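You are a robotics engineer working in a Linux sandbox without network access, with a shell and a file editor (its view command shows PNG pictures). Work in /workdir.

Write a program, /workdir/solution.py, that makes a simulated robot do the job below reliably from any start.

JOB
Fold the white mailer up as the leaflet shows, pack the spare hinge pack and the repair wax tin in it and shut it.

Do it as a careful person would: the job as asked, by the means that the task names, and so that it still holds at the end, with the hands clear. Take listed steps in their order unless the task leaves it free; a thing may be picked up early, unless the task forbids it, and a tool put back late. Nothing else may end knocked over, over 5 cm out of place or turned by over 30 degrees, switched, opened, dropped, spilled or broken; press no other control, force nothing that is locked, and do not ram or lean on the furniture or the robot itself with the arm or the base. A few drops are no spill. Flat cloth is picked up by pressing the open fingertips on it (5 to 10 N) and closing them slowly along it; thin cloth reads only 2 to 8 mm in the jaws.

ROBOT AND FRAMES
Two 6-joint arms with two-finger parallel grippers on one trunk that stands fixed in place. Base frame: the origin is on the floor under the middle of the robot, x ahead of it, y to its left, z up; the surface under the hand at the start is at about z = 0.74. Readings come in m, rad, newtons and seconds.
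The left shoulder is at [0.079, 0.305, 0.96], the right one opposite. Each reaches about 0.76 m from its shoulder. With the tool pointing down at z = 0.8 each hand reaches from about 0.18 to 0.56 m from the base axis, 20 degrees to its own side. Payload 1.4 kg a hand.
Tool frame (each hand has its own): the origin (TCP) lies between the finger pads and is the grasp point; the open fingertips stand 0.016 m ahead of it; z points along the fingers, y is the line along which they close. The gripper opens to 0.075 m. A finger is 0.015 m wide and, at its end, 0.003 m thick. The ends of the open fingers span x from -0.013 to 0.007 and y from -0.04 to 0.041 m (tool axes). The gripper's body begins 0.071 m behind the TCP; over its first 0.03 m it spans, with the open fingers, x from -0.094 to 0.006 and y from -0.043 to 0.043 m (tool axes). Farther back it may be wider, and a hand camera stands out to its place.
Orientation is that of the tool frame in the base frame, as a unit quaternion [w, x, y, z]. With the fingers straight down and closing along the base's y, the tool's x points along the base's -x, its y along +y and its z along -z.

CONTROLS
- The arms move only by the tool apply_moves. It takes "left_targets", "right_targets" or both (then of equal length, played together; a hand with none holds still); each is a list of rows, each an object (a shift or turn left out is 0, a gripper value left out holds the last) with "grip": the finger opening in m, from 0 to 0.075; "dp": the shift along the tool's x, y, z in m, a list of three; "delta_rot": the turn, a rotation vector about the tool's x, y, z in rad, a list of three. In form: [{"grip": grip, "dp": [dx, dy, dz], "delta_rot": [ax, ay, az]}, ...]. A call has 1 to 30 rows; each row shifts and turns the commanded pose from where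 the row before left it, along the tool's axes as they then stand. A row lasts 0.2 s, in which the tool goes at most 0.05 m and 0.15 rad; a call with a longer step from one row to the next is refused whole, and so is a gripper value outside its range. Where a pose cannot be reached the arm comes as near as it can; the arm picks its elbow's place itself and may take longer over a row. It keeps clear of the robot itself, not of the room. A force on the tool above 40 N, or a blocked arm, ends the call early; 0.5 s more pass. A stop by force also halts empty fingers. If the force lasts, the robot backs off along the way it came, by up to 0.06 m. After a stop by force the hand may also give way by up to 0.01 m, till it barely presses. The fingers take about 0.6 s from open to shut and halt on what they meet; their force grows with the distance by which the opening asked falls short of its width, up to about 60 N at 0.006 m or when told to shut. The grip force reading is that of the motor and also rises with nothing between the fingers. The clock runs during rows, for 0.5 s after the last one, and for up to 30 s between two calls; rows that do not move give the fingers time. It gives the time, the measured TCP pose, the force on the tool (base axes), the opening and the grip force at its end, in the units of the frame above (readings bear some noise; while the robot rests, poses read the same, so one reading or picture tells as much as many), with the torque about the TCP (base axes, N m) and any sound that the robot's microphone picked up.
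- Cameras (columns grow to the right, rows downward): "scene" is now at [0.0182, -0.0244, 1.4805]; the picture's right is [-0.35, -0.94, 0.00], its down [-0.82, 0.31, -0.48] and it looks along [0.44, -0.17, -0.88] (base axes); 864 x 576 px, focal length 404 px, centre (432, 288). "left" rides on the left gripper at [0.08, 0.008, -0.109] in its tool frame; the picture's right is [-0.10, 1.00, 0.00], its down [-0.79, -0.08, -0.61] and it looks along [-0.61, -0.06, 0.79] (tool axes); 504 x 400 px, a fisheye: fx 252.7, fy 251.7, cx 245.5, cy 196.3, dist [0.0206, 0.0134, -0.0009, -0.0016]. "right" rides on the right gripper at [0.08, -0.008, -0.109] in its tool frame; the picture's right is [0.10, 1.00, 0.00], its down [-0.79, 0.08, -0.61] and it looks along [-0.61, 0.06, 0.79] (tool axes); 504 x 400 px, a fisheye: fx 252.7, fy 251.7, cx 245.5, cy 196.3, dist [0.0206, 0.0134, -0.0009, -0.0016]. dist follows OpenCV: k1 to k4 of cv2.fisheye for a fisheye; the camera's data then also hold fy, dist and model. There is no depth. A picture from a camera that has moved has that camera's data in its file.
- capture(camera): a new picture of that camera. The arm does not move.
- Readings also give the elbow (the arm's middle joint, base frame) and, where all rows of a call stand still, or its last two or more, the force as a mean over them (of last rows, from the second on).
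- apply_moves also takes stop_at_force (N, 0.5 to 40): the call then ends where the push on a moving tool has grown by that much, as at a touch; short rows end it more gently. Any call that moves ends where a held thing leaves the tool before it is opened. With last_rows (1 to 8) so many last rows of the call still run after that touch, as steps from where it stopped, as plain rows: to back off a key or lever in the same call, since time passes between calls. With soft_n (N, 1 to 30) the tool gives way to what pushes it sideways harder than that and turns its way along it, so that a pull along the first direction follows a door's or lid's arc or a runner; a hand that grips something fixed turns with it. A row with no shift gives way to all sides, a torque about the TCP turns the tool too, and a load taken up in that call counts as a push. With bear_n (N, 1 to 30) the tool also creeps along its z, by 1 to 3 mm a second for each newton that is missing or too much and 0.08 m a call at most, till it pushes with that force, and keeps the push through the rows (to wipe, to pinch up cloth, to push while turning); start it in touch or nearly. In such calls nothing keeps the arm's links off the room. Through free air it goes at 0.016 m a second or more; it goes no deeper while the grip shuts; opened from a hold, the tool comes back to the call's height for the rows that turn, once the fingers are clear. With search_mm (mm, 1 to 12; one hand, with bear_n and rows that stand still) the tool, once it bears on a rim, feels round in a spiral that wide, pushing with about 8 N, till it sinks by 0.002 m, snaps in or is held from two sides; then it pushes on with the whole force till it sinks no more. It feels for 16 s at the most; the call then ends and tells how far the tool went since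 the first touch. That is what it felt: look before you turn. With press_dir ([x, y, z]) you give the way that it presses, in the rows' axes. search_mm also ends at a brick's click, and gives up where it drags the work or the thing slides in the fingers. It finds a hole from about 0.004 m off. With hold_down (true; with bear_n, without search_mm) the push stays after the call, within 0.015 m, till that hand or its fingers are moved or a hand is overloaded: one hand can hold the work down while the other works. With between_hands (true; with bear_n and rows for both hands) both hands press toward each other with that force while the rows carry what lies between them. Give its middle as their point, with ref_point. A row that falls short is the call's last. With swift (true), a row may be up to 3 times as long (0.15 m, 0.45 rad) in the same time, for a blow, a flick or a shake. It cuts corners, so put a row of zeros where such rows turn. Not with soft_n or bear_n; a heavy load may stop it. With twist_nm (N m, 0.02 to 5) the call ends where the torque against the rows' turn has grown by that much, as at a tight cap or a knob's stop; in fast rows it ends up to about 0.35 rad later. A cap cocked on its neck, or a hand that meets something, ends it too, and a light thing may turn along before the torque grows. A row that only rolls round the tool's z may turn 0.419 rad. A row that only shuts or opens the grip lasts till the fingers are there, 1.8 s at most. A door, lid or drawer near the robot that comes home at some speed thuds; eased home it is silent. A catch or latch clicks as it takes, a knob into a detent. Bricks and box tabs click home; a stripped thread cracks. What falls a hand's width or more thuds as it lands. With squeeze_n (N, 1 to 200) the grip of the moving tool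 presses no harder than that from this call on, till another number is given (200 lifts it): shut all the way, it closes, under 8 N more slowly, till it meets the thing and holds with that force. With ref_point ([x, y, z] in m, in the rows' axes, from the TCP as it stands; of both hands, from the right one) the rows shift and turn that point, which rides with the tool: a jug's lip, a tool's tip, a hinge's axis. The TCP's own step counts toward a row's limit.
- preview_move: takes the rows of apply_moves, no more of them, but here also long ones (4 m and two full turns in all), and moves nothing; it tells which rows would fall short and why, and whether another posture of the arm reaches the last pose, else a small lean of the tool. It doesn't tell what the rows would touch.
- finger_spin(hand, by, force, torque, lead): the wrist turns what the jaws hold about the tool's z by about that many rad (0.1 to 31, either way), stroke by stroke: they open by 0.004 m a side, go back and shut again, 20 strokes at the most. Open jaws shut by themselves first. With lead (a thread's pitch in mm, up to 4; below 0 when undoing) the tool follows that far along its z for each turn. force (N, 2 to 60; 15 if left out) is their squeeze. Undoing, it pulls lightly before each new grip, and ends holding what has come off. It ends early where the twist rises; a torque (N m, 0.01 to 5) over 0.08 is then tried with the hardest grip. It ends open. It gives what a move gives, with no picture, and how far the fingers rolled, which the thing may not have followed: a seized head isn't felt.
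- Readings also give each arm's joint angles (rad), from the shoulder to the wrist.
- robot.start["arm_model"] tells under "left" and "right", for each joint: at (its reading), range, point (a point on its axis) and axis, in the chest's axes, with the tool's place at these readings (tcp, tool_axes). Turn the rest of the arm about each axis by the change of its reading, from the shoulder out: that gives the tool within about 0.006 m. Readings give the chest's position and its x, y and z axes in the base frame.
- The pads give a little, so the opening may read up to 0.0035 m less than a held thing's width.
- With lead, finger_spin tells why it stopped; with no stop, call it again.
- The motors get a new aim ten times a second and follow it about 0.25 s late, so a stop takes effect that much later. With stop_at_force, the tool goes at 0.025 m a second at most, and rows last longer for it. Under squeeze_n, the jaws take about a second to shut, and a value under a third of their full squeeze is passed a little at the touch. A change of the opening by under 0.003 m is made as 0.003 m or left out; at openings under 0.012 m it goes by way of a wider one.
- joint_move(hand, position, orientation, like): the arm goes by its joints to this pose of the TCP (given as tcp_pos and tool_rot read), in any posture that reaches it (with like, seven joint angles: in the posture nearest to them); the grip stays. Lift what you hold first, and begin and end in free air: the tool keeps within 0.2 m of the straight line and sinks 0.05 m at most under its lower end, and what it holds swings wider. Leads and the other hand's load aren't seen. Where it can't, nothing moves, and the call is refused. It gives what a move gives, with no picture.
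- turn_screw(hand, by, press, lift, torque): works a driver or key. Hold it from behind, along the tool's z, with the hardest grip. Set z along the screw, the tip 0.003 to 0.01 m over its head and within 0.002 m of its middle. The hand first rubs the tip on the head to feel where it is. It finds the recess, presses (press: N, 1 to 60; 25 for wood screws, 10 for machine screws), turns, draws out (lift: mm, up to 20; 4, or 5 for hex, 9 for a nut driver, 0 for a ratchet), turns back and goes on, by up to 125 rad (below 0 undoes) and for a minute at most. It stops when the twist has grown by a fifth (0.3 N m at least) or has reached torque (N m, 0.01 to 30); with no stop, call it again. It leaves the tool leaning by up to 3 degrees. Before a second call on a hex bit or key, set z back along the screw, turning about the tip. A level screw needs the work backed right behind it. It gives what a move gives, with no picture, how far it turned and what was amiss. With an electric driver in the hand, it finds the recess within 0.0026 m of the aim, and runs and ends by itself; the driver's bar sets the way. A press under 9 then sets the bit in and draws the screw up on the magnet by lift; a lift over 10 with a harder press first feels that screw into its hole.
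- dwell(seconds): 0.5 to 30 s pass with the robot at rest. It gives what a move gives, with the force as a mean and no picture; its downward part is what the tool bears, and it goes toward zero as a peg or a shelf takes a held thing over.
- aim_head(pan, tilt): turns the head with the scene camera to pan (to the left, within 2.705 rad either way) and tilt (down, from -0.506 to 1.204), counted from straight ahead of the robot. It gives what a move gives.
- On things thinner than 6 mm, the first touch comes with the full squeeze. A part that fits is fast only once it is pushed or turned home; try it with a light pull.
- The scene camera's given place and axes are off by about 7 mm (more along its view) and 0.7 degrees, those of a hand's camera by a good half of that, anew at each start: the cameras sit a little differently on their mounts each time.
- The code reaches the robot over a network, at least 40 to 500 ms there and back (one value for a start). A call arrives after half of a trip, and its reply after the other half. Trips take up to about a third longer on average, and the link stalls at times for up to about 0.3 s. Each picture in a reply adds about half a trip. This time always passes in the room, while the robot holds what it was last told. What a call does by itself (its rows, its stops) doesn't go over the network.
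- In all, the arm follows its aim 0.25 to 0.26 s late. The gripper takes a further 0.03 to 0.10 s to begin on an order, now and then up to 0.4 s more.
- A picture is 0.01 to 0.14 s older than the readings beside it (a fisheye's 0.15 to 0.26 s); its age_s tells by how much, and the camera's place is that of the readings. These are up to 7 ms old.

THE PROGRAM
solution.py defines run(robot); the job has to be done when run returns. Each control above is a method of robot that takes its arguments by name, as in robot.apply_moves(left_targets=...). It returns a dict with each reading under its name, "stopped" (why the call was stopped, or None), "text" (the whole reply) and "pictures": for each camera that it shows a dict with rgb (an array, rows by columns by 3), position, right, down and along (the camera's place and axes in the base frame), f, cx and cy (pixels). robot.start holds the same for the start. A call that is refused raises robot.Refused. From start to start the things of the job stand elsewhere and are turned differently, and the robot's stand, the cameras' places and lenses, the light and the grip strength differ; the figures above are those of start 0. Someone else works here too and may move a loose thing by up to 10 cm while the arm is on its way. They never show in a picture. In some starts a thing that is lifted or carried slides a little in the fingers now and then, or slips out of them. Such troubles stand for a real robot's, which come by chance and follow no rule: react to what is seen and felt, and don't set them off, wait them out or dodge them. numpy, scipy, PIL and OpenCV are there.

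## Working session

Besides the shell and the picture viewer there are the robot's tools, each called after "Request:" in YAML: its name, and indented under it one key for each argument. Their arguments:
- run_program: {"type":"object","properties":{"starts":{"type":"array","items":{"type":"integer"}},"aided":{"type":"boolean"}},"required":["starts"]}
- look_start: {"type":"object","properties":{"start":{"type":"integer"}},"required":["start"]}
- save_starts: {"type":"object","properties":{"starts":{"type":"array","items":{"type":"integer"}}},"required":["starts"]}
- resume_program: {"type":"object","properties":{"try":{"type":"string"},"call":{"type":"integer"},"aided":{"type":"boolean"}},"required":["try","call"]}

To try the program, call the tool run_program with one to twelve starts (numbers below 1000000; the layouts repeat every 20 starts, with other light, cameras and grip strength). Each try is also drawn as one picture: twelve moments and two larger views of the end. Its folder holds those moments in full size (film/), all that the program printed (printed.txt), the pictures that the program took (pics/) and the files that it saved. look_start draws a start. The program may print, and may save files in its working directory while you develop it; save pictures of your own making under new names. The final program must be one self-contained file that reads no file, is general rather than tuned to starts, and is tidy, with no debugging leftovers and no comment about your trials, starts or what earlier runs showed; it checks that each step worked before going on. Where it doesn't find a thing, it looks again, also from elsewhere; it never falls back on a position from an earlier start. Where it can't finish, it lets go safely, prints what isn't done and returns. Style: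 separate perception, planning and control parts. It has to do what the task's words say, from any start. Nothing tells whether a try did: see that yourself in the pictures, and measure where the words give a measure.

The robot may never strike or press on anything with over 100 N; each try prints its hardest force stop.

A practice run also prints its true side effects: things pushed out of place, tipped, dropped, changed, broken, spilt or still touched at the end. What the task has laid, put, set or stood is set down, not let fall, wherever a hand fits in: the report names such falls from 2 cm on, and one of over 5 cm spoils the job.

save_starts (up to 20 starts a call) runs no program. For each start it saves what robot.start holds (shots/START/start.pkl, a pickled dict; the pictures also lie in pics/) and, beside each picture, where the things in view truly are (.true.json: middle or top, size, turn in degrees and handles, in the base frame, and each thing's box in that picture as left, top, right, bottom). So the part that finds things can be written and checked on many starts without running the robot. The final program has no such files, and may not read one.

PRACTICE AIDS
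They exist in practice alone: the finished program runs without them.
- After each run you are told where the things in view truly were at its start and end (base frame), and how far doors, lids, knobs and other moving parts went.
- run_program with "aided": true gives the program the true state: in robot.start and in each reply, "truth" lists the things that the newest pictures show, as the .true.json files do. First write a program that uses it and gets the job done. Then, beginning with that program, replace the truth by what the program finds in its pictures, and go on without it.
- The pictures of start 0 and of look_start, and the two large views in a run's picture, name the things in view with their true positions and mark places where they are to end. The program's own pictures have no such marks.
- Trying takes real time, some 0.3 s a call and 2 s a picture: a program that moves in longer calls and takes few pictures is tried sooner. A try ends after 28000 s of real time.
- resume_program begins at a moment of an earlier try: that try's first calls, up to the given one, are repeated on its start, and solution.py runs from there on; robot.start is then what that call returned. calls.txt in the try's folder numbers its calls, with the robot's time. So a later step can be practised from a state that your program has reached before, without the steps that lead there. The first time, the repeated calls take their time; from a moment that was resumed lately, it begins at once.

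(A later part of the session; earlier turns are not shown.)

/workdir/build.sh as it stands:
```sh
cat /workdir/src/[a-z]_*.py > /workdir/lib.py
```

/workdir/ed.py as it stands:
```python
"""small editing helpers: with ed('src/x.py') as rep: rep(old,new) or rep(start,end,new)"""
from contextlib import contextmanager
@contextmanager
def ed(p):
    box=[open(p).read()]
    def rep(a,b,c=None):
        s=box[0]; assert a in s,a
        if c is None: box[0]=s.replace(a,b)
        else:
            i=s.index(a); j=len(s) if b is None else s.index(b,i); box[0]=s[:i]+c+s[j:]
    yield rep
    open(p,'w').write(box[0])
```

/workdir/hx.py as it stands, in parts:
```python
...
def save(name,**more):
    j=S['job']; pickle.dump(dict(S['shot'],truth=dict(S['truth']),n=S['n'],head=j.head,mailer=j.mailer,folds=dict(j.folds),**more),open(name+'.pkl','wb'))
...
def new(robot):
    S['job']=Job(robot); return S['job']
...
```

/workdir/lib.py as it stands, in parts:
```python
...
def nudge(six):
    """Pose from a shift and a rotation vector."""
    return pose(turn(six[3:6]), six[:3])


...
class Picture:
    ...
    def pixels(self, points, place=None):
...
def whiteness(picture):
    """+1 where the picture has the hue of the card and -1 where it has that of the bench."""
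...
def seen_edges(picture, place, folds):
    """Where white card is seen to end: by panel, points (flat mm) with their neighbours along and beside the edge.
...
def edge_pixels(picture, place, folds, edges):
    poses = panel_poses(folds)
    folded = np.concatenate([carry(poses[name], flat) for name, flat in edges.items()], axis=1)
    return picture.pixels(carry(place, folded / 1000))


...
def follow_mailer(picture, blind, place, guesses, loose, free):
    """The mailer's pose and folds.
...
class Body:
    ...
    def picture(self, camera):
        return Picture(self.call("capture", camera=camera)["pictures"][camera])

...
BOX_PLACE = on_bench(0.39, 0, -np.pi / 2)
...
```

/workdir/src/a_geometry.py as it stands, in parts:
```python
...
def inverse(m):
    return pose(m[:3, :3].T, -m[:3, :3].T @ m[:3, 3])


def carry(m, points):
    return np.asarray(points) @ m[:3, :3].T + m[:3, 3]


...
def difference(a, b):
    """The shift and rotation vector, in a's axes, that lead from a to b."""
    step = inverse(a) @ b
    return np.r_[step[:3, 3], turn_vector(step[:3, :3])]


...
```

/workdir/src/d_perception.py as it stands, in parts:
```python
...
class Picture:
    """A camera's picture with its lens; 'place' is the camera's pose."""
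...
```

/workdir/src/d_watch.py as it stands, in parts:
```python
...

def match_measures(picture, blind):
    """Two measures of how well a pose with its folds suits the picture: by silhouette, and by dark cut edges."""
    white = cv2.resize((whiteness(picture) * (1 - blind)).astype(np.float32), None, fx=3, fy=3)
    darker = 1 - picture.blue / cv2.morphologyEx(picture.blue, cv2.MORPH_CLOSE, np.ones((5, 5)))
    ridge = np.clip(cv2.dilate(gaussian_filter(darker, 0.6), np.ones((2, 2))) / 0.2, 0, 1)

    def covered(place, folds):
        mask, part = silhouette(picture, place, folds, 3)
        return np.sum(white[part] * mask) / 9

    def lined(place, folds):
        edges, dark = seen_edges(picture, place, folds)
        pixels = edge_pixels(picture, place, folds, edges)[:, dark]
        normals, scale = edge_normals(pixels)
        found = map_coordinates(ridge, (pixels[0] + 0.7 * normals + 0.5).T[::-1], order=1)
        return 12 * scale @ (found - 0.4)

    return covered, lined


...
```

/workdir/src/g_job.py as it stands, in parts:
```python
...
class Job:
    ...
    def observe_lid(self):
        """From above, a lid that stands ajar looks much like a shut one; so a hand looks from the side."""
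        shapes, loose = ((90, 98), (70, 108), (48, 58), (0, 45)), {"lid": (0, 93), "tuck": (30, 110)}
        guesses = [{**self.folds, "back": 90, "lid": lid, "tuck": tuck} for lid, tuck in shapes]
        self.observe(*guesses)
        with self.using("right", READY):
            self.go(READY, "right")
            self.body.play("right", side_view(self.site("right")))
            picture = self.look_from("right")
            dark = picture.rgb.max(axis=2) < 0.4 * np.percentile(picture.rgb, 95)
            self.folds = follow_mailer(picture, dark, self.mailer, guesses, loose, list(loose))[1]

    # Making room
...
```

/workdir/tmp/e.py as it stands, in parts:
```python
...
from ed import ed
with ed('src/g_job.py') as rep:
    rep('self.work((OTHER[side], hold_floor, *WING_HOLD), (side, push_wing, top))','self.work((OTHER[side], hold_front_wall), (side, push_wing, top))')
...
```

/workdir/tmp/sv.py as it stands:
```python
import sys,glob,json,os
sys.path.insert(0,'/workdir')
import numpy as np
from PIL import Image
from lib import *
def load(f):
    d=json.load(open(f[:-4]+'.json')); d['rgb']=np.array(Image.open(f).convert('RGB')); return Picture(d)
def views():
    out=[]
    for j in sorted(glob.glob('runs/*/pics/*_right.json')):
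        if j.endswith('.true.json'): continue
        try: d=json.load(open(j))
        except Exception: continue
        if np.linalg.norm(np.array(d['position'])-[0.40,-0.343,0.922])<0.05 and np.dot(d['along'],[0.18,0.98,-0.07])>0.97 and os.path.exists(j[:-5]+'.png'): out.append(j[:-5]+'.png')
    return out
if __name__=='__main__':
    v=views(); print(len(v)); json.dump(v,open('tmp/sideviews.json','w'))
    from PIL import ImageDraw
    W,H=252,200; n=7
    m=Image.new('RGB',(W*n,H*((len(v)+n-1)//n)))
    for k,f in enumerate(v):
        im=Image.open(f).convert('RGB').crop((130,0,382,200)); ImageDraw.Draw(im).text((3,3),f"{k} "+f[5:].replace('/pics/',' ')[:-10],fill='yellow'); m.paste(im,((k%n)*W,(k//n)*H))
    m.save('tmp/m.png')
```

View /workdir/tmp/m.png

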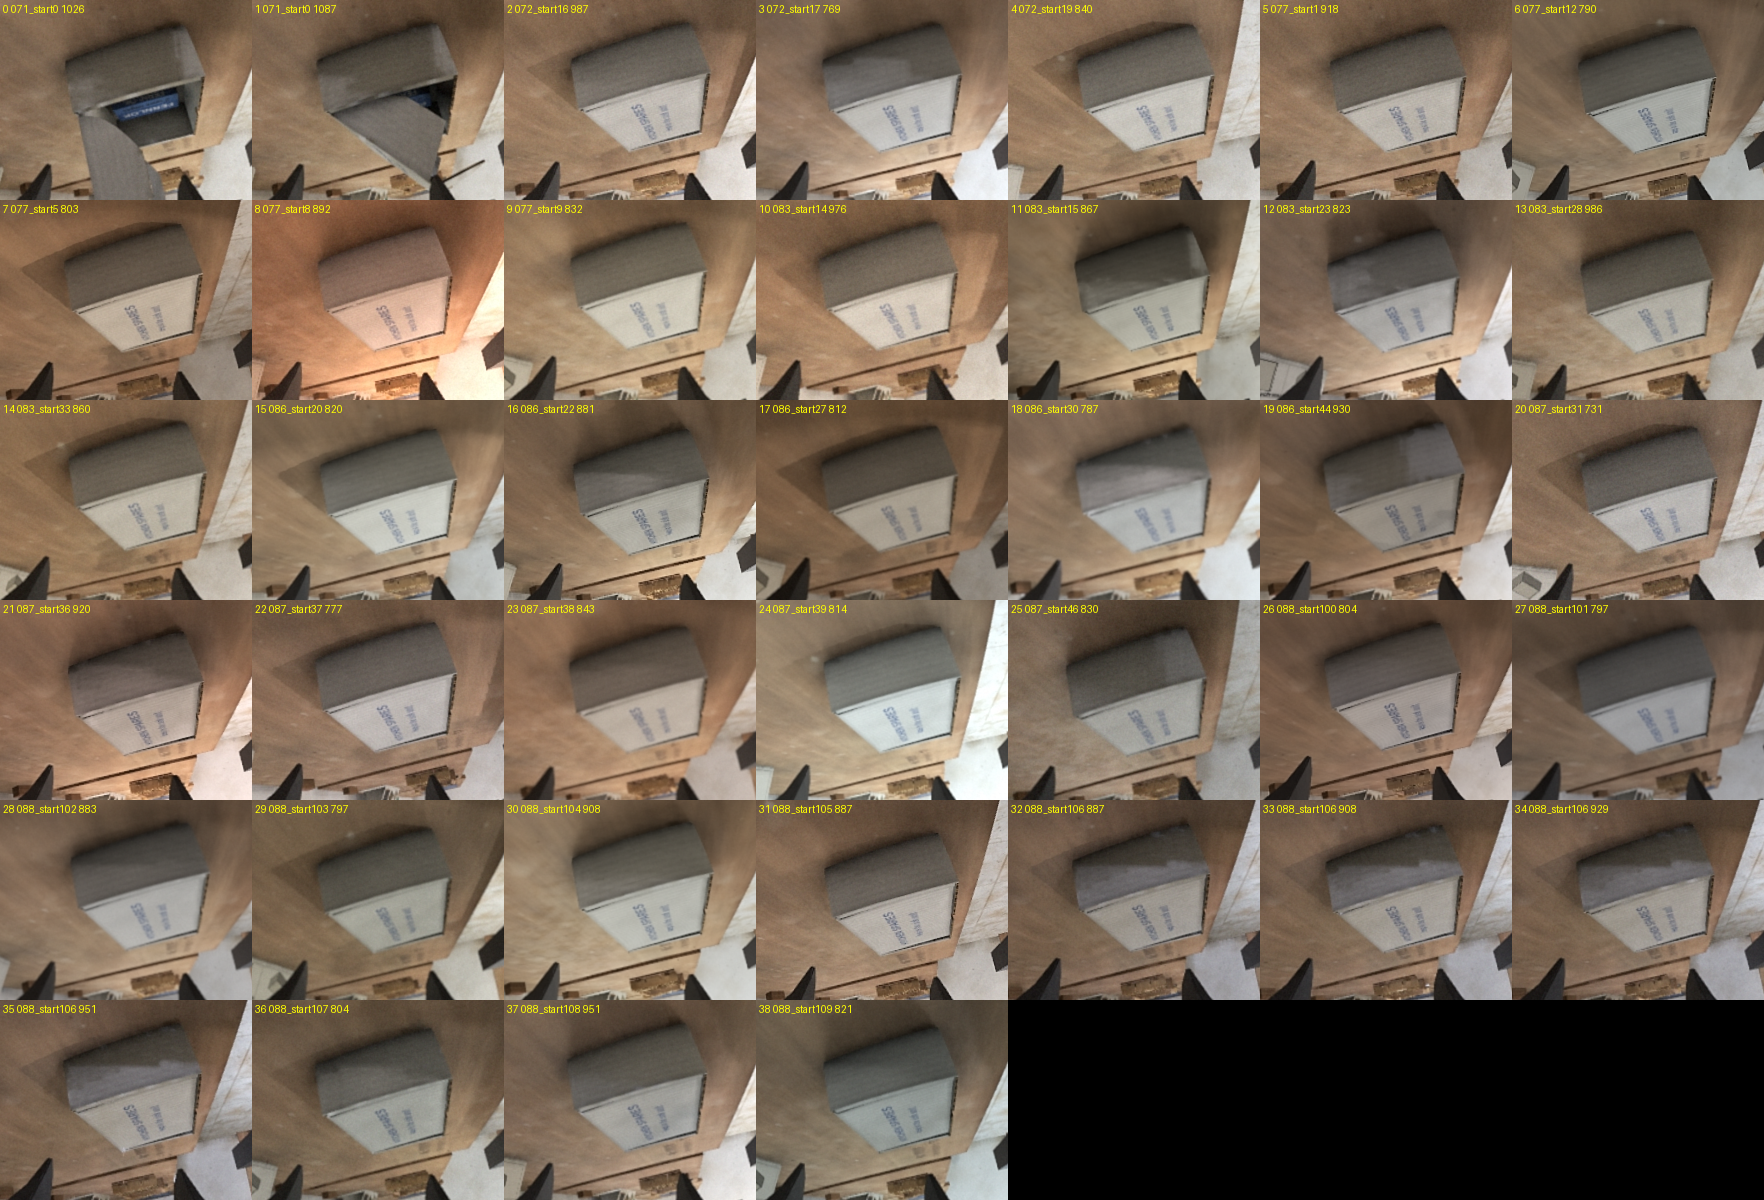

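```bash
cd /workdir; cat > tmp/sv2.py <<'E'
import sys; sys.path.insert(0,'/workdir/tmp')
from sv import *
from PIL import ImageDraw
v=json.load(open('tmp/sideviews.json'))
W,H=252,200; n=7
m=Image.new('RGB',(W*n,H*((len(v)+n-1)//n)))
for k,f in enumerate(v):
    p=load(f); w=whiteness(p); dark=p.rgb.max(axis=2)<0.4*np.percentile(p.rgb,95)
    a=((w+1)*127).astype(np.uint8); a=np.dstack([a,a,a]); a[dark]=(0,0,160)
    im=Image.fromarray(a).crop((130,0,382,200)); ImageDraw.Draw(im).text((3,3),f"{k} "+f[5:].replace('/pics/',' ')[:-10],fill='yellow'); m.paste(im,((k%n)*W,(k//n)*H))
m.save('tmp/m.png')
E
python tmp/sv2.py; sed -n 1,70p hx.py
```

```text
"""dev harness: truth, logs, checkpoints"""
import pickle, sys, traceback, time, os
import lib
from lib import *
np.set_printoptions(precision=3,suppress=True,linewidth=220)
S=dict(n=0,truth={},job=None,stage=0,film=False,t=0)
TRUE={'front':'front wall','back':'back wall','lid':'lid','tuck':'tuck flap'}
for s in SIDES: TRUE.update({f'{s}_{a}':f'{s} {b}' for a,b in (('front_ear','front ear'),('back_ear','back ear'),('outer','outer wall'),('top','wall top'),('inner','inner wall'),('wing','lid wing'))})
ABB={n:(''.join(w[0] for w in n.split('_')) if '_' in n else n[0].upper()) for n in PANELS}; ABB['base']='O'
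def tr(*a):
    with open('trace.txt','a') as f: print(*a,file=f)
def say(*a): print(*a); tr(*a)
_call=Body.call
def call(self,control,**kw):
    try: r=_call(self,control,**kw)
    finally: S['n']+=1
    if control=='capture':
        S['truth'].update({t['name'].replace('white mailer ',''):dict(t,n=S['n']) for t in r.get('truth',[])}); S['shot']=r['pictures'][kw['camera']]
    if 'left_tcp_pos' in r:
        S['last']=r; S['t']=r.get('time_s',0)
        for l in r['text'].split('\n'):
            if l.strip() and not l.startswith(('time_s','left_','right_','chest','head pan','left joints allow','right joints allow','stops so far')): say('  !',S['n'],l[:200])
    return r
Body.call=call
def save(name,**more):
    j=S['job']; pickle.dump(dict(S['shot'],truth=dict(S['truth']),n=S['n'],head=j.head,mailer=j.mailer,folds=dict(j.folds),**more),open(name+'.pkl','wb'))
def fresh(): return {k:S['truth'][v]['now'] for k,v in TRUE.items() if v in S['truth'] and S['truth'][v]['n']>=S['n']-1}
def where():
    m=S['truth'].get('white mailer')
    return f"@{m['centre'][0]*1000:.0f},{m['centre'][1]*1000:.0f},{m['centre'][2]*1000:.0f},{m['yaw']:.0f}"+(f" tilt{m['tilt']}" if m.get('tilt') else '') if m else ''
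_observe=Job.observe
def observe(self,*guesses,**changed):
    before=dict(self.folds); place=self.mailer; t=time.process_time(); r=_observe(self,*guesses,**changed); T=fresh()
    save('o%04d'%S['n'],before=before,place=place,changed=changed,guesses=guesses,locked=list(self.locked),blind=np.packbits(self.blind))
    show=[k for k,a in self.folds.items() if k in changed or abs(a-T.get(k,a))>4 or abs(a-before[k])>3]
    m=S['truth'].get('white mailer'); p=self.mailer
    say(f"   see {p[0,3]*1000:.0f},{p[1,3]*1000:.0f},{np.degrees(yaw_of(p)):.0f}"+(f"({(p[0,3]-m['centre'][0])*1000:.0f},{(p[1,3]-m['centre'][1])*1000:.0f},{np.degrees(yaw_of(p))-m['yaw']:.0f})" if m else ''),'m0',
        ' '.join(f"{ABB[k]}{self.folds[k]:.0f}"+(f"({T[k]:.0f})" if k in T and abs(T[k]-self.folds[k])>1.5 else '' if k in T else '?') for k in show))
    return r
Job.observe=observe
_lid=Job.observe_lid
def observe_lid(self):
    _lid(self); save('s%04d'%S['n'],place=self.mailer,cam=S.get('cam')); say(f"   side L{self.folds['lid']:.0f} T{self.folds['tuck']:.0f}",{k:round(v) for k,v in ((k,S['truth'].get(TRUE[k],{}).get('now',-1)) for k in ('lid','tuck'))})
Job.observe_lid=observe_lid
_from=Job.look_from
def look_from(self,name):
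    p=_from(self,name); S['cam']=p.place; return p
Job.look_from=look_from
def ckpt(job):
    r=job.body.robot; job.body.robot=None; pickle.dump((job,S['n'],S['truth'],S['stage']),open(f"ck{S['n']}.pkl",'wb')); job.body.robot=r
_work=Job.work
def work(self,*steps):
    main=[s for s in steps if not s[1].__name__.startswith(('hold','tip_box'))] or steps
    ckpt(self); say(S['n'],main[0][0][0],main[0][1].__name__,*[a for a in main[0][2:] if isinstance(a,(str,int))]); return _work(self,*steps)
Job.work=work
_pack=Job.pack
def pack(self,thing):
    ckpt(self); say(S['n'],'pack',thing.hand)
    try: _pack(self,thing)
    finally:
        t=S['truth'].get(thing.name)
        if t: say('   at',np.round(Site(self.mailer).local(np.array(t['centre']))),t['yaw'],t.get('tilt'))
Job.pack=pack
def state(job,h):
    hand=job.hands[h]; R=job.mailer[:3,:3].T; i=lambda v:','.join(str(int(round(x))) for x in v); site=Site(job.mailer,h)
    J=hand.arm.levers(hand.goal,hand.at); load=np.linalg.solve(J.T@(J/STIFFNESS[:,None]),J.T@hand.load)
    return f"{h[0]}[{i(site.local(hand.tip()))}] m[{i(R@hand.miss()*1000*site.mirror)}] P[{i(R@(hand.push+load)*site.mirror)}] F[{i(R@S['last'][h+'_wrist_force']*site.mirror)}] w{hand.width*1000:.1f} g{S['last'][h+'_gripper_force']:.0f}"
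def snap(job):
    if not S['film']: return ''
    job.body.picture('scene'); save('f%04d'%S['n']); return ' '.join(f'{ABB[k]}{a:.0f}' for k,a in fresh().items() if abs(a-job.folds[k])>2.5)+' '+where()
```

View /workdir/tmp/m.png

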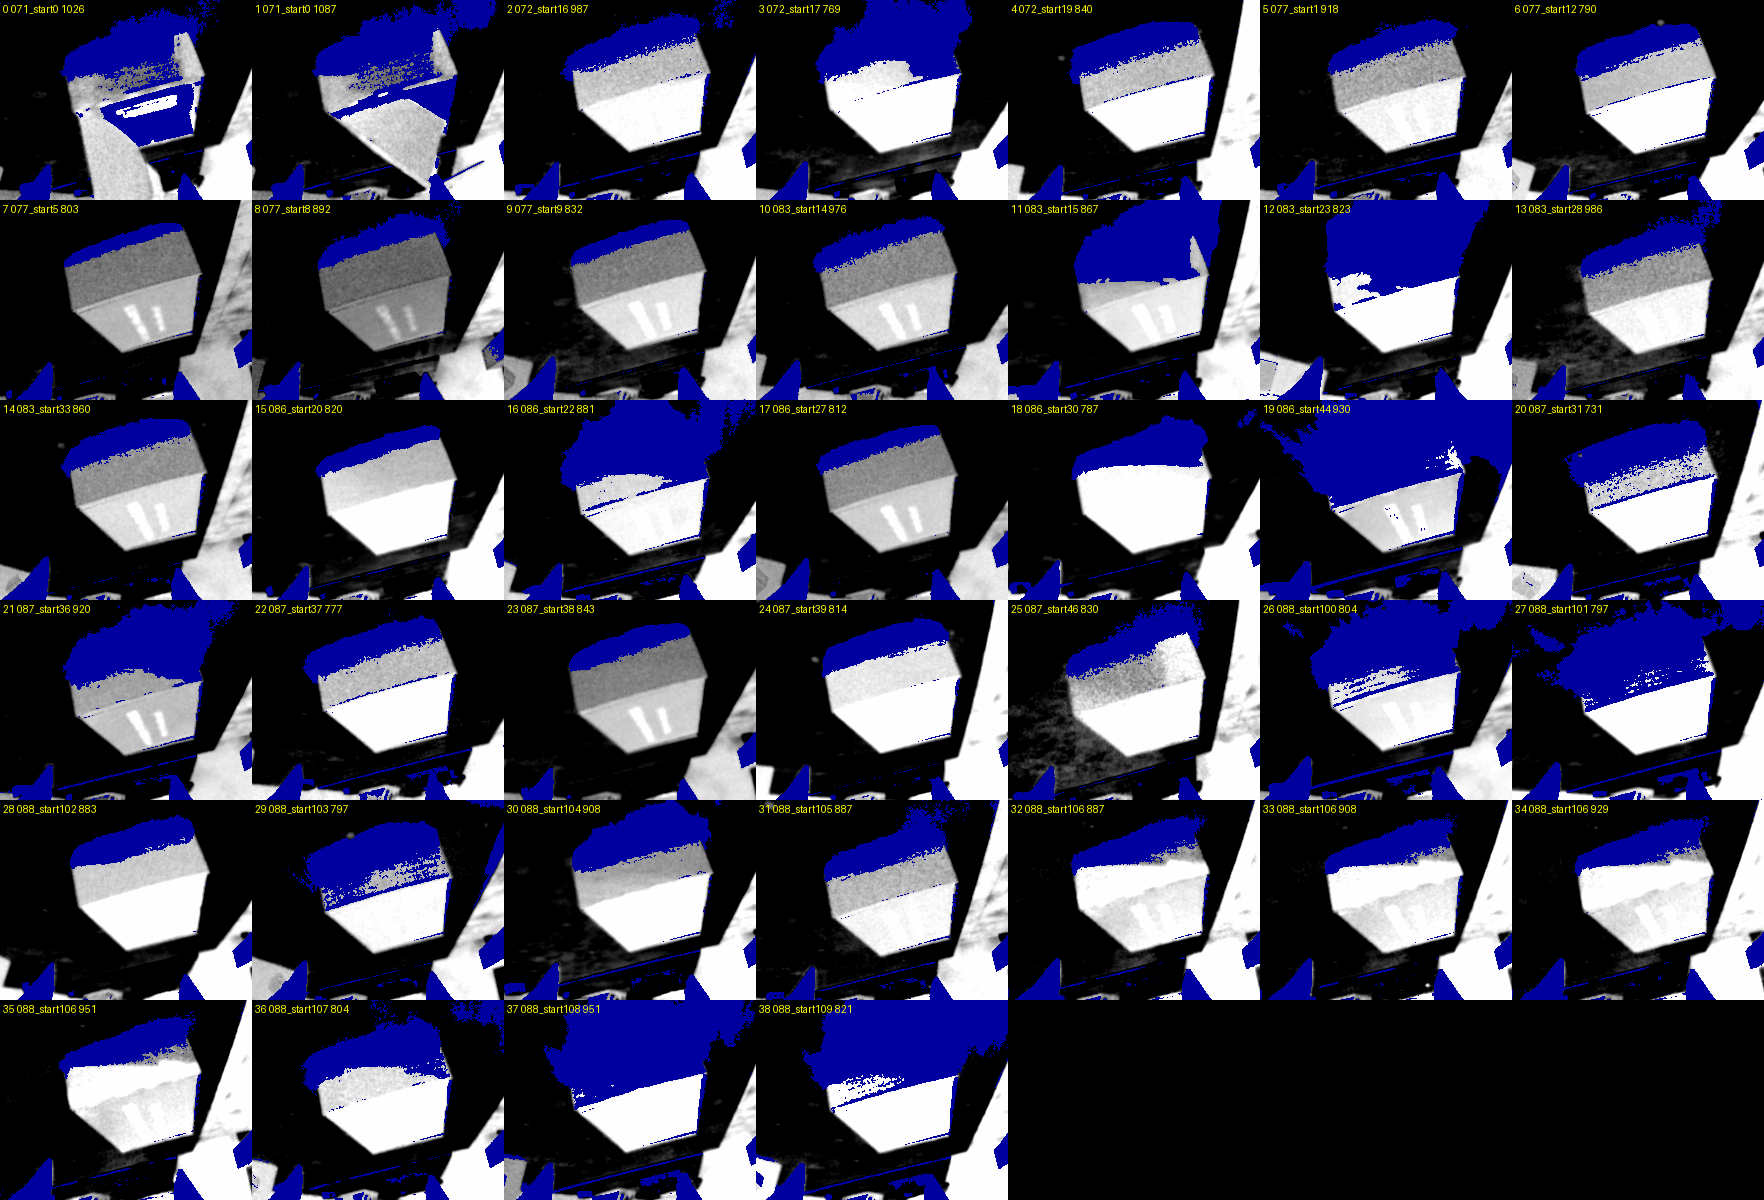

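```bash
cd /workdir; grep -h "side L" runs/08[3-7]*/printed.txt runs/07[2-7]*/printed.txt | sort | uniq -c; ls runs/087_start46/s*.pkl; cat > tmp/sv3.py <<'E'
import sys; sys.path.insert(0,'/workdir/tmp')
from sv import *
import pickle,lib
np.set_printoptions(precision=1,suppress=True,linewidth=200)
fs=sorted(glob.glob('runs/0[78]*/s[0-9]*.pkl'))
for f in fs:
    d=pickle.load(open(f,'rb')); p=Picture(d); raw=p.place.copy()
    if d.get('cam') is None: print(f,'nocam'); continue
    print(f, difference(raw,d['cam'])*[1000,1000,1000,57,57,57], (difference(BOX_PLACE,d['place'])*[1000,1000,1000,57,57,57])[[0,1,5]], carry(inverse(d['place']),d['cam'][:3,3])*1000)
print({k:round(v) for k,v in d['folds'].items()})
E
python tmp/sv3.py; sed -n 80,100p src/d_perception.py; grep -n "def nudge" -A8 src/a_geometry.py;  grep -n "def difference" -A8 src/a_geometry.py
```

```text
      5    side L90 T75 {'lid': 91, 'tuck': 0}
      1    side L90 T75 {'lid': 91, 'tuck': 88}
      4    side L90 T75 {'lid': 92, 'tuck': 0}
      2    side L90 T75 {'lid': 92, 'tuck': 88}
      1    side L90 T78 {'lid': 91, 'tuck': 88}
      1    side L90 T78 {'lid': 92, 'tuck': 0}
      2    side L91 T75 {'lid': 91, 'tuck': 0}
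      1    side L91 T75 {'lid': 91, 'tuck': 89}
      1    side L91 T75 {'lid': 92, 'tuck': 0}
      1    side L91 T75 {'lid': 92, 'tuck': 88}
      4    side L91 T78 {'lid': 91, 'tuck': 0}
      1    side L91 T78 {'lid': 92, 'tuck': 0}
runs/087_start46/s0785.pkl
runs/070_start0/s0972.pkl [ 6.8 -1.4 -1.3 -0.1 -0.9 -0.1] [-54.9 -31.9  -5.6] [309.4 -42.8 187.9]
runs/070_start7/s0847.pkl [ 8.9 10.9  2.9 -0.4 -0.7 -1.2] [-5.6  2.1  0.5] [303.4 -45.5 192.8]
runs/070_start7/s0890.pkl [ 8.8 10.9  2.9 -0.4 -0.7 -1.2] [-4.8  2.5  0.5] [303.7 -44.5 193.6]
runs/070_start7/s0933.pkl [ 8.9 10.9  2.9 -0.4 -0.7 -1.2] [-4.5  2.6  0.4] [303.8 -44.9 194.1]
runs/070_start7/s0976.pkl [ 8.9 10.9  2.9 -0.4 -0.7 -1.2] [-4.4  2.7  0.4] [305.3 -45.2 192.3]
runs/071_start0/s0962.pkl [339.  -40.5 646.7 -82.2 -52.3 113.3] [ 6.1 -8.7 -3. ] [334.1 -13.  181.3]
runs/071_start0/s1023.pkl [336.3 -41.5 647.  -82.1 -52.2 113.4] [ 5.2 -8.5 -2.9] [332.2 -13.  181.5]
runs/071_start0/s1049.pkl [226.3 -46.8 650.8 -78.4 -55.1 119. ] [-100.4   35.3   -8.9] [333.1 -15.6 180.5]
runs/071_start0/s1077.pkl [230.6 -65.4 660.6 -79.  -55.2 118. ] [-96.5  52.9  -8.4] [332.8 -15.  180.2]
runs/071_start0/s1110.pkl [234.5 -80.9 666.8 -78.5 -55.6 118.7] [-92.5  69.9  -8.8] [333.  -12.9 181.7]
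runs/072_start16/s0941.pkl [-8.1  2.3  8.4 -0.  -1.5  3.1] [-2.8 -1.  -0.2] [332.  -12.9 185. ]
runs/072_start17/s0722.pkl [ 3.5  1.5  8.4 -0.  -1.3  1.7] [ 3.8 -6.9 -0.2] [331.3 -13.  184.2]
runs/072_start19/s0795.pkl [-2.3  0.8 -5.8  1.5 -0.8 -0.1] [ 8.6  0.7 -2. ] [336.4 -14.5 185.3]
runs/077_start1/s0875.pkl [ 1.1 -0.2 -2.9 -1.  -0.6  4.2] [ 1.9 -4.3 -0.8] [338.  -14.2 185.5]
runs/077_start12/s0746.pkl [ 4.7  0.4 -5.9  2.3 -0.7  0.9] [ 3.3 -3.2  1.4] [337.4 -13.4 182.7]
runs/077_start5/s0756.pkl [ 8.6  1.5  7.   2.5 -2.1  5.5] [1.4 0.9 1.4] [334.6 -13.5 184.6]
runs/077_start8/s0848.pkl [ 7.9  0.9 -7.2  1.1 -0.7  3.5] [  2.5 -10.    1.6] [339.2 -18.  187.4]
runs/077_start9/s0789.pkl [-0.5  2.6  2.  -1.7  0.2  1.9] [-2.2 -3.3 -1.8] [335.9 -13.5 188.7]
runs/083_start14/s0932.pkl [ 6.9  0.5  7.3  1.3 -0.3  2.8] [ 3.3  0.3 -1.4] [332.4 -15.7 184.2]
runs/083_start15/s0821.pkl [ 2.6  0.4 -0.9  0.4  0.2  5.9] [ 5.9  7.1 -0.7] [340.2 -17.  186.5]
runs/083_start23/s0775.pkl [  0.1   7.1 -11.4  -0.1  -0.3  -1.5] [ 1.4  3.9 -1.8] [344.1 -16.  189.9]
runs/083_start28/s0940.pkl [  3.9   0.3 -14.    1.4  -0.7   3.7] [ 5.  -4.4 -1.3] [344.  -17.2 187.1]
runs/083_start33/s0815.pkl [ 2.7  4.8  0.1  1.1  0.2 -1.1] [-0.7  2.2  1.6] [334.1 -14.  187.6]
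runs/086_start20/s0773.pkl [-2.1 -0.4 -4.4  0.7  0.1 -0.7] [5.1 1.7 0.4] [338.  -14.5 182.4]
runs/086_start22/s0837.pkl [-7.3  1.  -1.8  0.3  1.8 -4.1] [-1.7 -8.9  1.5] [338.5 -13.5 185.4]
runs/086_start27/s0766.pkl [ 2.1  2.  -9.5 -0.1 -0.2 -1. ] [ 1.2 -3.6  1.2] [337.5 -16.2 186.7]
runs/086_start30/s0743.pkl [ 4.   2.1 -2.2 -0.2 -0.4 -0.4] [-2.3 11.1  1.8] [338.4 -16.2 184.4]
runs/086_start44/s0885.pkl [ 4.5  0.   3.4 -0.3 -1.3  2.2] [ 2.2 -4.7 -2.2] [328.2 -12.8 183.5]
runs/087_start31/s0685.pkl [-1.  -1.2 -1.1 -1.5 -0.5  1.3] [ 6.7  9.4 -0.1] [340.5 -14.9 184.1]
runs/087_start36/s0873.pkl [ 10.8  -0.7 -10.    0.3  -2.1   3.1] [3.1 2.9 0.4] [339.9 -16.7 183.1]
runs/087_start37/s0732.pkl [ 7.6 -1.3  3.8 -0.4 -1.5  1.3] [ 0.9  5.2 -3.3] [328.3 -15.8 182.6]
runs/087_start38/s0798.pkl [ 8.6 -1.8 -2.2  1.4 -1.5  0. ] [-5.  -0.4  3.4] [333.5 -16.1 181.8]
runs/087_start39/s0769.pkl [-0.5 -0.2 -3.3  1.8  0.5  0. ] [11.  -1.4 -1.3] [337.2 -13.5 184. ]
runs/087_start46/s0785.pkl [12.3 -1.9  3.7  0.8 -1.7  0.7] [ 4.2  0.3 -2.5] [328.8 -18.7 181.6]
{'base': 0, 'front': 89, 'back': 90, 'lid': 91, 'tuck': 75, 'right_wing': 92, 'right_front_ear': 90, 'right_back_ear': 90, 'right_outer': 90, 'right_top': 90, 'right_inner': 90, 'left_wing': 88, 'left_front_ear': 90, 'left_back_ear': 90, 'left_outer': 90, 'left_top': 90, 'left_inner': 90}
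            weight = trust * np.minimum(1, scale / 0.8) / (1 + (left / (0.7 * width)) ** 2) / width ** 2
            information = rows.T @ (weight[:, None] * rows) + prior
            change = np.linalg.solve(information, rows.T @ (weight * found) - prior @ values)
            left = found - rows @ change
        values = values + change
    return Fit(values, information, (trust > 0.3) & (np.abs(left) < 1))


def search_blank(picture):
    """Rough pose of the flat blank: the place and turn at which its outline meets the most edges."""
    cell, half = 0.004, 72
    xs, ys = np.arange(-0.15, 0.95, cell), np.arange(-0.75, 0.75, cell)
    level = np.log(picture.from_above(xs, ys, BENCH)[..., 2].astype(np.float32) + 25)
    gradient = np.dstack(np.gradient(gaussian_filter(level, 1.0)))
    gradient /= np.linalg.norm(gradient, axis=2, keepdims=True) + 0.03
    gradient = cv2.GaussianBlur(gradient, (0, 0), 1.0)
    best = (-np.inf, None)
    for yaw in np.radians(np.arange(0, 360, 2.5)):
        points = (OUTLINE - BLANK_MIDDLE) @ turn([0, 0, yaw]).T
        rows, columns = np.round(points[0, :, :2] / cell + half).astype(int).T
        template = np.zeros((2 * half + 1, 2 * half + 1, 2), np.float32)
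58:def nudge(six):
59-    """Pose from a shift and a rotation vector."""
60-    return pose(turn(six[3:6]), six[:3])
61-
62-
63-def difference(a, b):
64-    """The shift and rotation vector, in a's axes, that lead from a to b."""
65-    step = inverse(a) @ b
66-    return np.r_[step[:3, 3], turn_vector(step[:3, :3])]
63:def difference(a, b):
64-    """The shift and rotation vector, in a's axes, that lead from a to b."""
65-    step = inverse(a) @ b
66-    return np.r_[step[:3, 3], turn_vector(step[:3, :3])]
67-
68-
69-def on_bench(x, y, yaw):
70-    return pose(turn([0, 0, yaw]), [x, y, BENCH])
71-
```

```bash
cd /workdir; cat > tmp/sv4.py <<'E'
import sys; sys.path.insert(0,'/workdir/tmp')
from sv import *
import pickle,lib
from PIL import ImageDraw
np.set_printoptions(precision=1,suppress=True,linewidth=200)
ref=pickle.load(open('runs/087_start38/s0798.pkl','rb')); F=dict(ref['folds'])
shapes, loose = ((90, 98), (70, 108), (48, 58), (0, 45)), {"lid": (0, 93), "tuck": (30, 110)}
guesses=[{**F,"back":90,"lid":l,"tuck":t} for l,t in shapes]
def draw(p,place,folds,k=3):
    im=Image.fromarray(p.rgb).crop((130,0,382,200)).resize((252*k,200*k),Image.LANCZOS); D=ImageDraw.Draw(im)
    e,dk=seen_edges(p,place,folds); px=edge_pixels(p,place,folds,e)[0]
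    for (x,y),q in zip(px,dk): D.ellipse([(x-130+.5)*k-1,(y+.5)*k-1,(x-130+.5)*k+1,(y+.5)*k+1],fill='red' if q else 'lime')
    return im
if __name__=='__main__':
    p=load('runs/088_start106/pics/887_right.png')
    rel=inverse(ref['place'])@ref['cam']
    dark=p.rgb.max(axis=2)<0.4*np.percentile(p.rgb,95)
    rng=np.random.default_rng(0); m=Image.new('RGB',(756*2,1200))
    for i in range(8):
        p.place=BOX_PLACE@rel@nudge(rng.normal(size=6)*[.003,.003,.003,.01,.01,.01]*(i>0))
        pl,fo=follow_mailer(p,dark,BOX_PLACE,guesses,loose,list(loose))
        print(i,round(fo['lid']),round(fo['tuck']),(difference(BOX_PLACE,pl)*[1000,1000,1000,57,57,57])[[0,1,5]])
        if i<4: m.paste(draw(p,pl,fo),((i%2)*756,(i//2)*600))
    m.save('tmp/m.png')
E
python tmp/sv4.py
```

```text
0 76 30 [  3.7 -12.8   9.7]
1 68 30 [-5.1  2.4 -0.4]
2 79 30 [ 9.2 -4.6  9.2]
3 76 29 [  4.5 -12.3   9.2]
4 77 30 [-6.4  2.   0.5]
5 80 30 [  6.6 -13.2  10.8]
6 78 30 [ 12.6 -19.8  16. ]
7 67 30 [-7.6 -7.   0.7]
```

View /workdir/tmp/m.png

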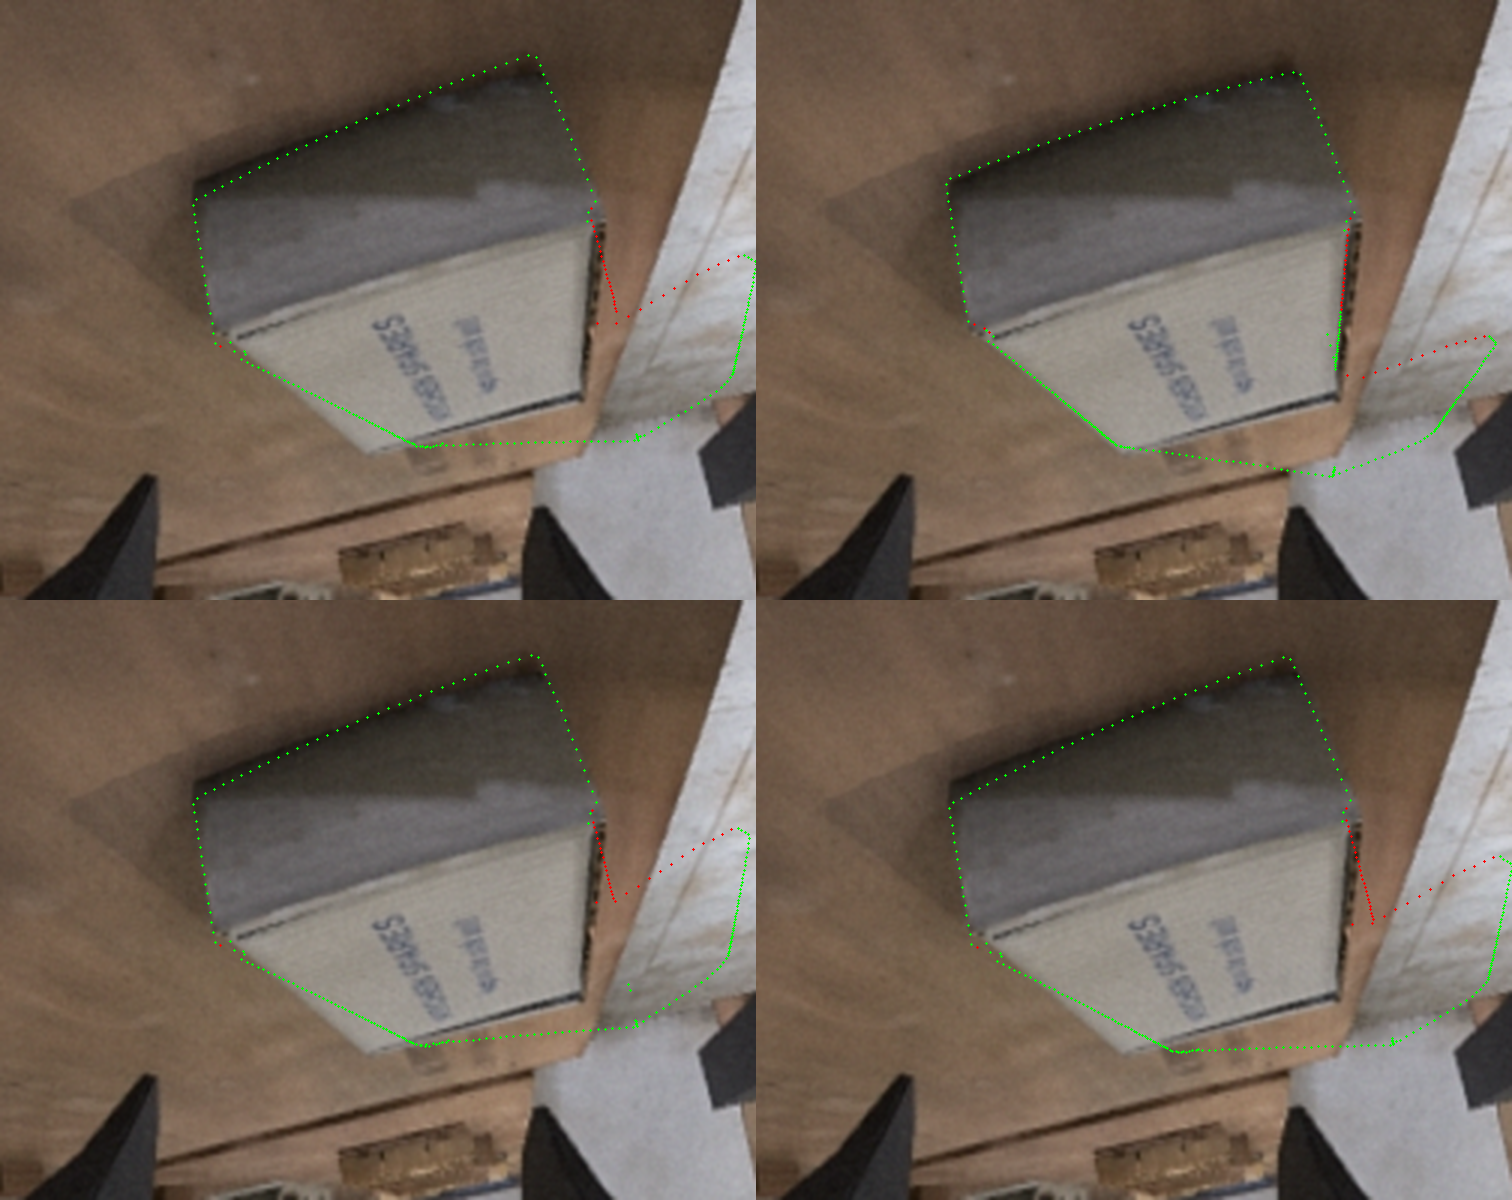

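```bash
cd /workdir; python - <<'E'
from ed import ed
with ed('src/d_watch.py') as rep:
    rep('''def match_measures(picture, blind):''','''def side_blind_spots(picture, place):
    """Where a picture from beside the box is too dark to judge, or may show the pale floor before the bench."""
    dark = picture.rgb.max(axis=2) < 0.4 * np.percentile(picture.rgb, 95)
    corners = np.array([(0.25, -0.085, 0), (-1.5, -0.085, 0), (-1.5, -1, 0), (0.25, -1, 0)])
    rim = np.concatenate(np.linspace(corners, np.roll(corners, -1, axis=0), 30, axis=1))
    before = cv2.fillPoly(np.zeros(dark.shape, np.uint8), [picture.pixels(carry(place, rim)).astype(np.int32)], 1)
    return dark | (before & (whiteness(picture) > 0))


def match_measures(picture, blind):''')
with ed('src/g_job.py') as rep:
    rep('''            dark = picture.rgb.max(axis=2) < 0.4 * np.percentile(picture.rgb, 95)
            self.folds = follow_mailer(picture, dark, self.mailer, guesses, loose, list(loose))[1]
''','''            blind = side_blind_spots(picture, self.mailer)
            self.folds = follow_mailer(picture, blind, self.mailer, guesses, loose, list(loose))[1]
''')
E
sh build.sh; cat > tmp/sv5.py <<'E'
import sys; sys.path.insert(0,'/workdir/tmp')
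from sv4 import *
v=json.load(open('tmp/sideviews.json'))
rel=inverse(ref['place'])@ref['cam']; rng=np.random.default_rng(0)
part=int(sys.argv[1])
for k,f in enumerate(v):
    if k%2!=part: continue
    p=load(f); out=[]
    for i in range(5):
        p.place=BOX_PLACE@rel@nudge(rng.normal(size=6)*[.003,.003,.003,.01,.01,.01]*(i>0))
        pl,fo=follow_mailer(p,side_blind_spots(p,BOX_PLACE),BOX_PLACE,guesses,loose,list(loose))
        out.append(f"{fo['lid']:.0f}/{fo['tuck']:.0f}")
    print(k,f[5:-10],*out,flush=True)
E
export OMP_NUM_THREADS=1; (python tmp/sv5.py 0 > tmp/a0.txt &  python tmp/sv5.py 1 > tmp/a1.txt; wait); cat tmp/a0.txt tmp/a1.txt | sort -n
```

```text
0 071_start0/pics/1026 -1/30 -2/30 -1/30 0/30 -1/30
1 071_start0/pics/1087 45/30 42/31 45/30 46/30 43/38
2 072_start16/pics/987 91/78 95/81 90/75 84/84 95/81
3 072_start17/pics/769 90/75 1/28 89/84 81/84 0/30
4 072_start19/pics/840 95/78 89/84 91/75 88/81 97/75
5 077_start1/pics/918 90/78 90/84 90/75 89/75 91/75
6 077_start12/pics/790 90/75 88/69 90/75 90/75 91/78
7 077_start5/pics/803 96/78 91/78 95/78 96/78 93/78
8 077_start8/pics/892 2/31 2/31 93/75 2/31 2/31
9 077_start9/pics/832 93/78 97/78 97/75 93/78 93/78
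10 083_start14/pics/976 97/78 90/75 93/78 91/78 93/78
11 083_start15/pics/867 95/75 89/75 88/78 90/75 88/96
12 083_start23/pics/823 87/78 94/75 1/30 91/75 90/75
13 083_start28/pics/986 91/78 90/75 93/78 90/75 90/75
14 083_start33/pics/860 96/75 90/87 88/78 91/75 88/81
15 086_start20/pics/820 90/75 0/30 90/75 88/69 92/75
16 086_start22/pics/881 90/75 84/90 90/75 89/69 90/75
17 086_start27/pics/812 95/78 90/75 93/78 90/78 93/78
18 086_start30/pics/787 93/75 0/31 96/75 83/84 95/75
19 086_start44/pics/930 93/75 90/72 95/75 89/77 92/75
20 087_start31/pics/731 94/75 88/78 88/78 91/75 93/75
21 087_start36/pics/920 90/75 90/75 90/75 89/75 89/75
22 087_start37/pics/777 91/75 90/75 88/81 -2/32 90/75
23 087_start38/pics/843 91/78 90/78 90/78 94/78 90/78
24 087_start39/pics/814 90/75 88/87 83/83 87/84 90/75
25 087_start46/pics/830 90/75 93/75 87/72 86/75 91/81
26 088_start100/pics/804 92/75 87/78 90/75 93/75 98/75
27 088_start101/pics/797 91/75 2/30 88/78 2/31 0/30
28 088_start102/pics/883 95/75 90/75 97/75 88/78 90/75
29 088_start103/pics/797 95/78 93/75 97/75 88/78 90/75
30 088_start104/pics/908 90/75 92/75 90/75 90/75 90/75
31 088_start105/pics/887 90/75 90/78 90/75 89/69 90/75
32 088_start106/pics/887 94/78 97/78 91/75 87/78 95/78
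33 088_start106/pics/908 94/78 95/78 90/81 97/78 94/78
34 088_start106/pics/929 91/78 89/75 90/78 91/75 96/78
35 088_start106/pics/951 95/78 90/78 94/78 93/75 99/78
36 088_start107/pics/804 90/78 90/78 92/75 90/75 91/78
37 088_start108/pics/951 90/75 90/75 91/75 90/75 91/75
38 088_start109/pics/821 90/75 90/75 90/75 90/75 90/75
```

```bash
cd /workdir; cat > tmp/seq.py <<'E'
import sys,glob,os,json
import numpy as np
from PIL import Image, ImageDraw
sys.path.insert(0,'/workdir/tmp')
from sv import load
d=sys.argv[1]; first=int(sys.argv[2]) if len(sys.argv)>2 else 0; last=int(sys.argv[3]) if len(sys.argv)>3 else 9999
fs=sorted(glob.glob(f'runs/{d}/pics/*_scene.png'),key=lambda f:int(os.path.basename(f).split('_')[0]))
fs=[f for f in fs if first<=int(os.path.basename(f).split('_')[0])<=last]
W,H=260,200;n=7
m=Image.new('RGB',(W*n,H*((len(fs)+n-1)//n)))
for k,f in enumerate(fs):
    p=load(f); c=p.pixels(np.array([0.42,0,0.77])); s=p.focal[0]/404
    im=Image.fromarray(p.rgb).crop((c[0]-130*s,c[1]-100*s,c[0]+130*s,c[1]+100*s)).resize((W,H),Image.LANCZOS)
    ImageDraw.Draw(im).text((3,3),os.path.basename(f)[:-10],fill='yellow'); m.paste(im,((k%n)*W,(k//n)*H))
m.save('tmp/m.png'); print(len(fs))
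E
python tmp/seq.py 088_start106 170 890
```

```text
36
```

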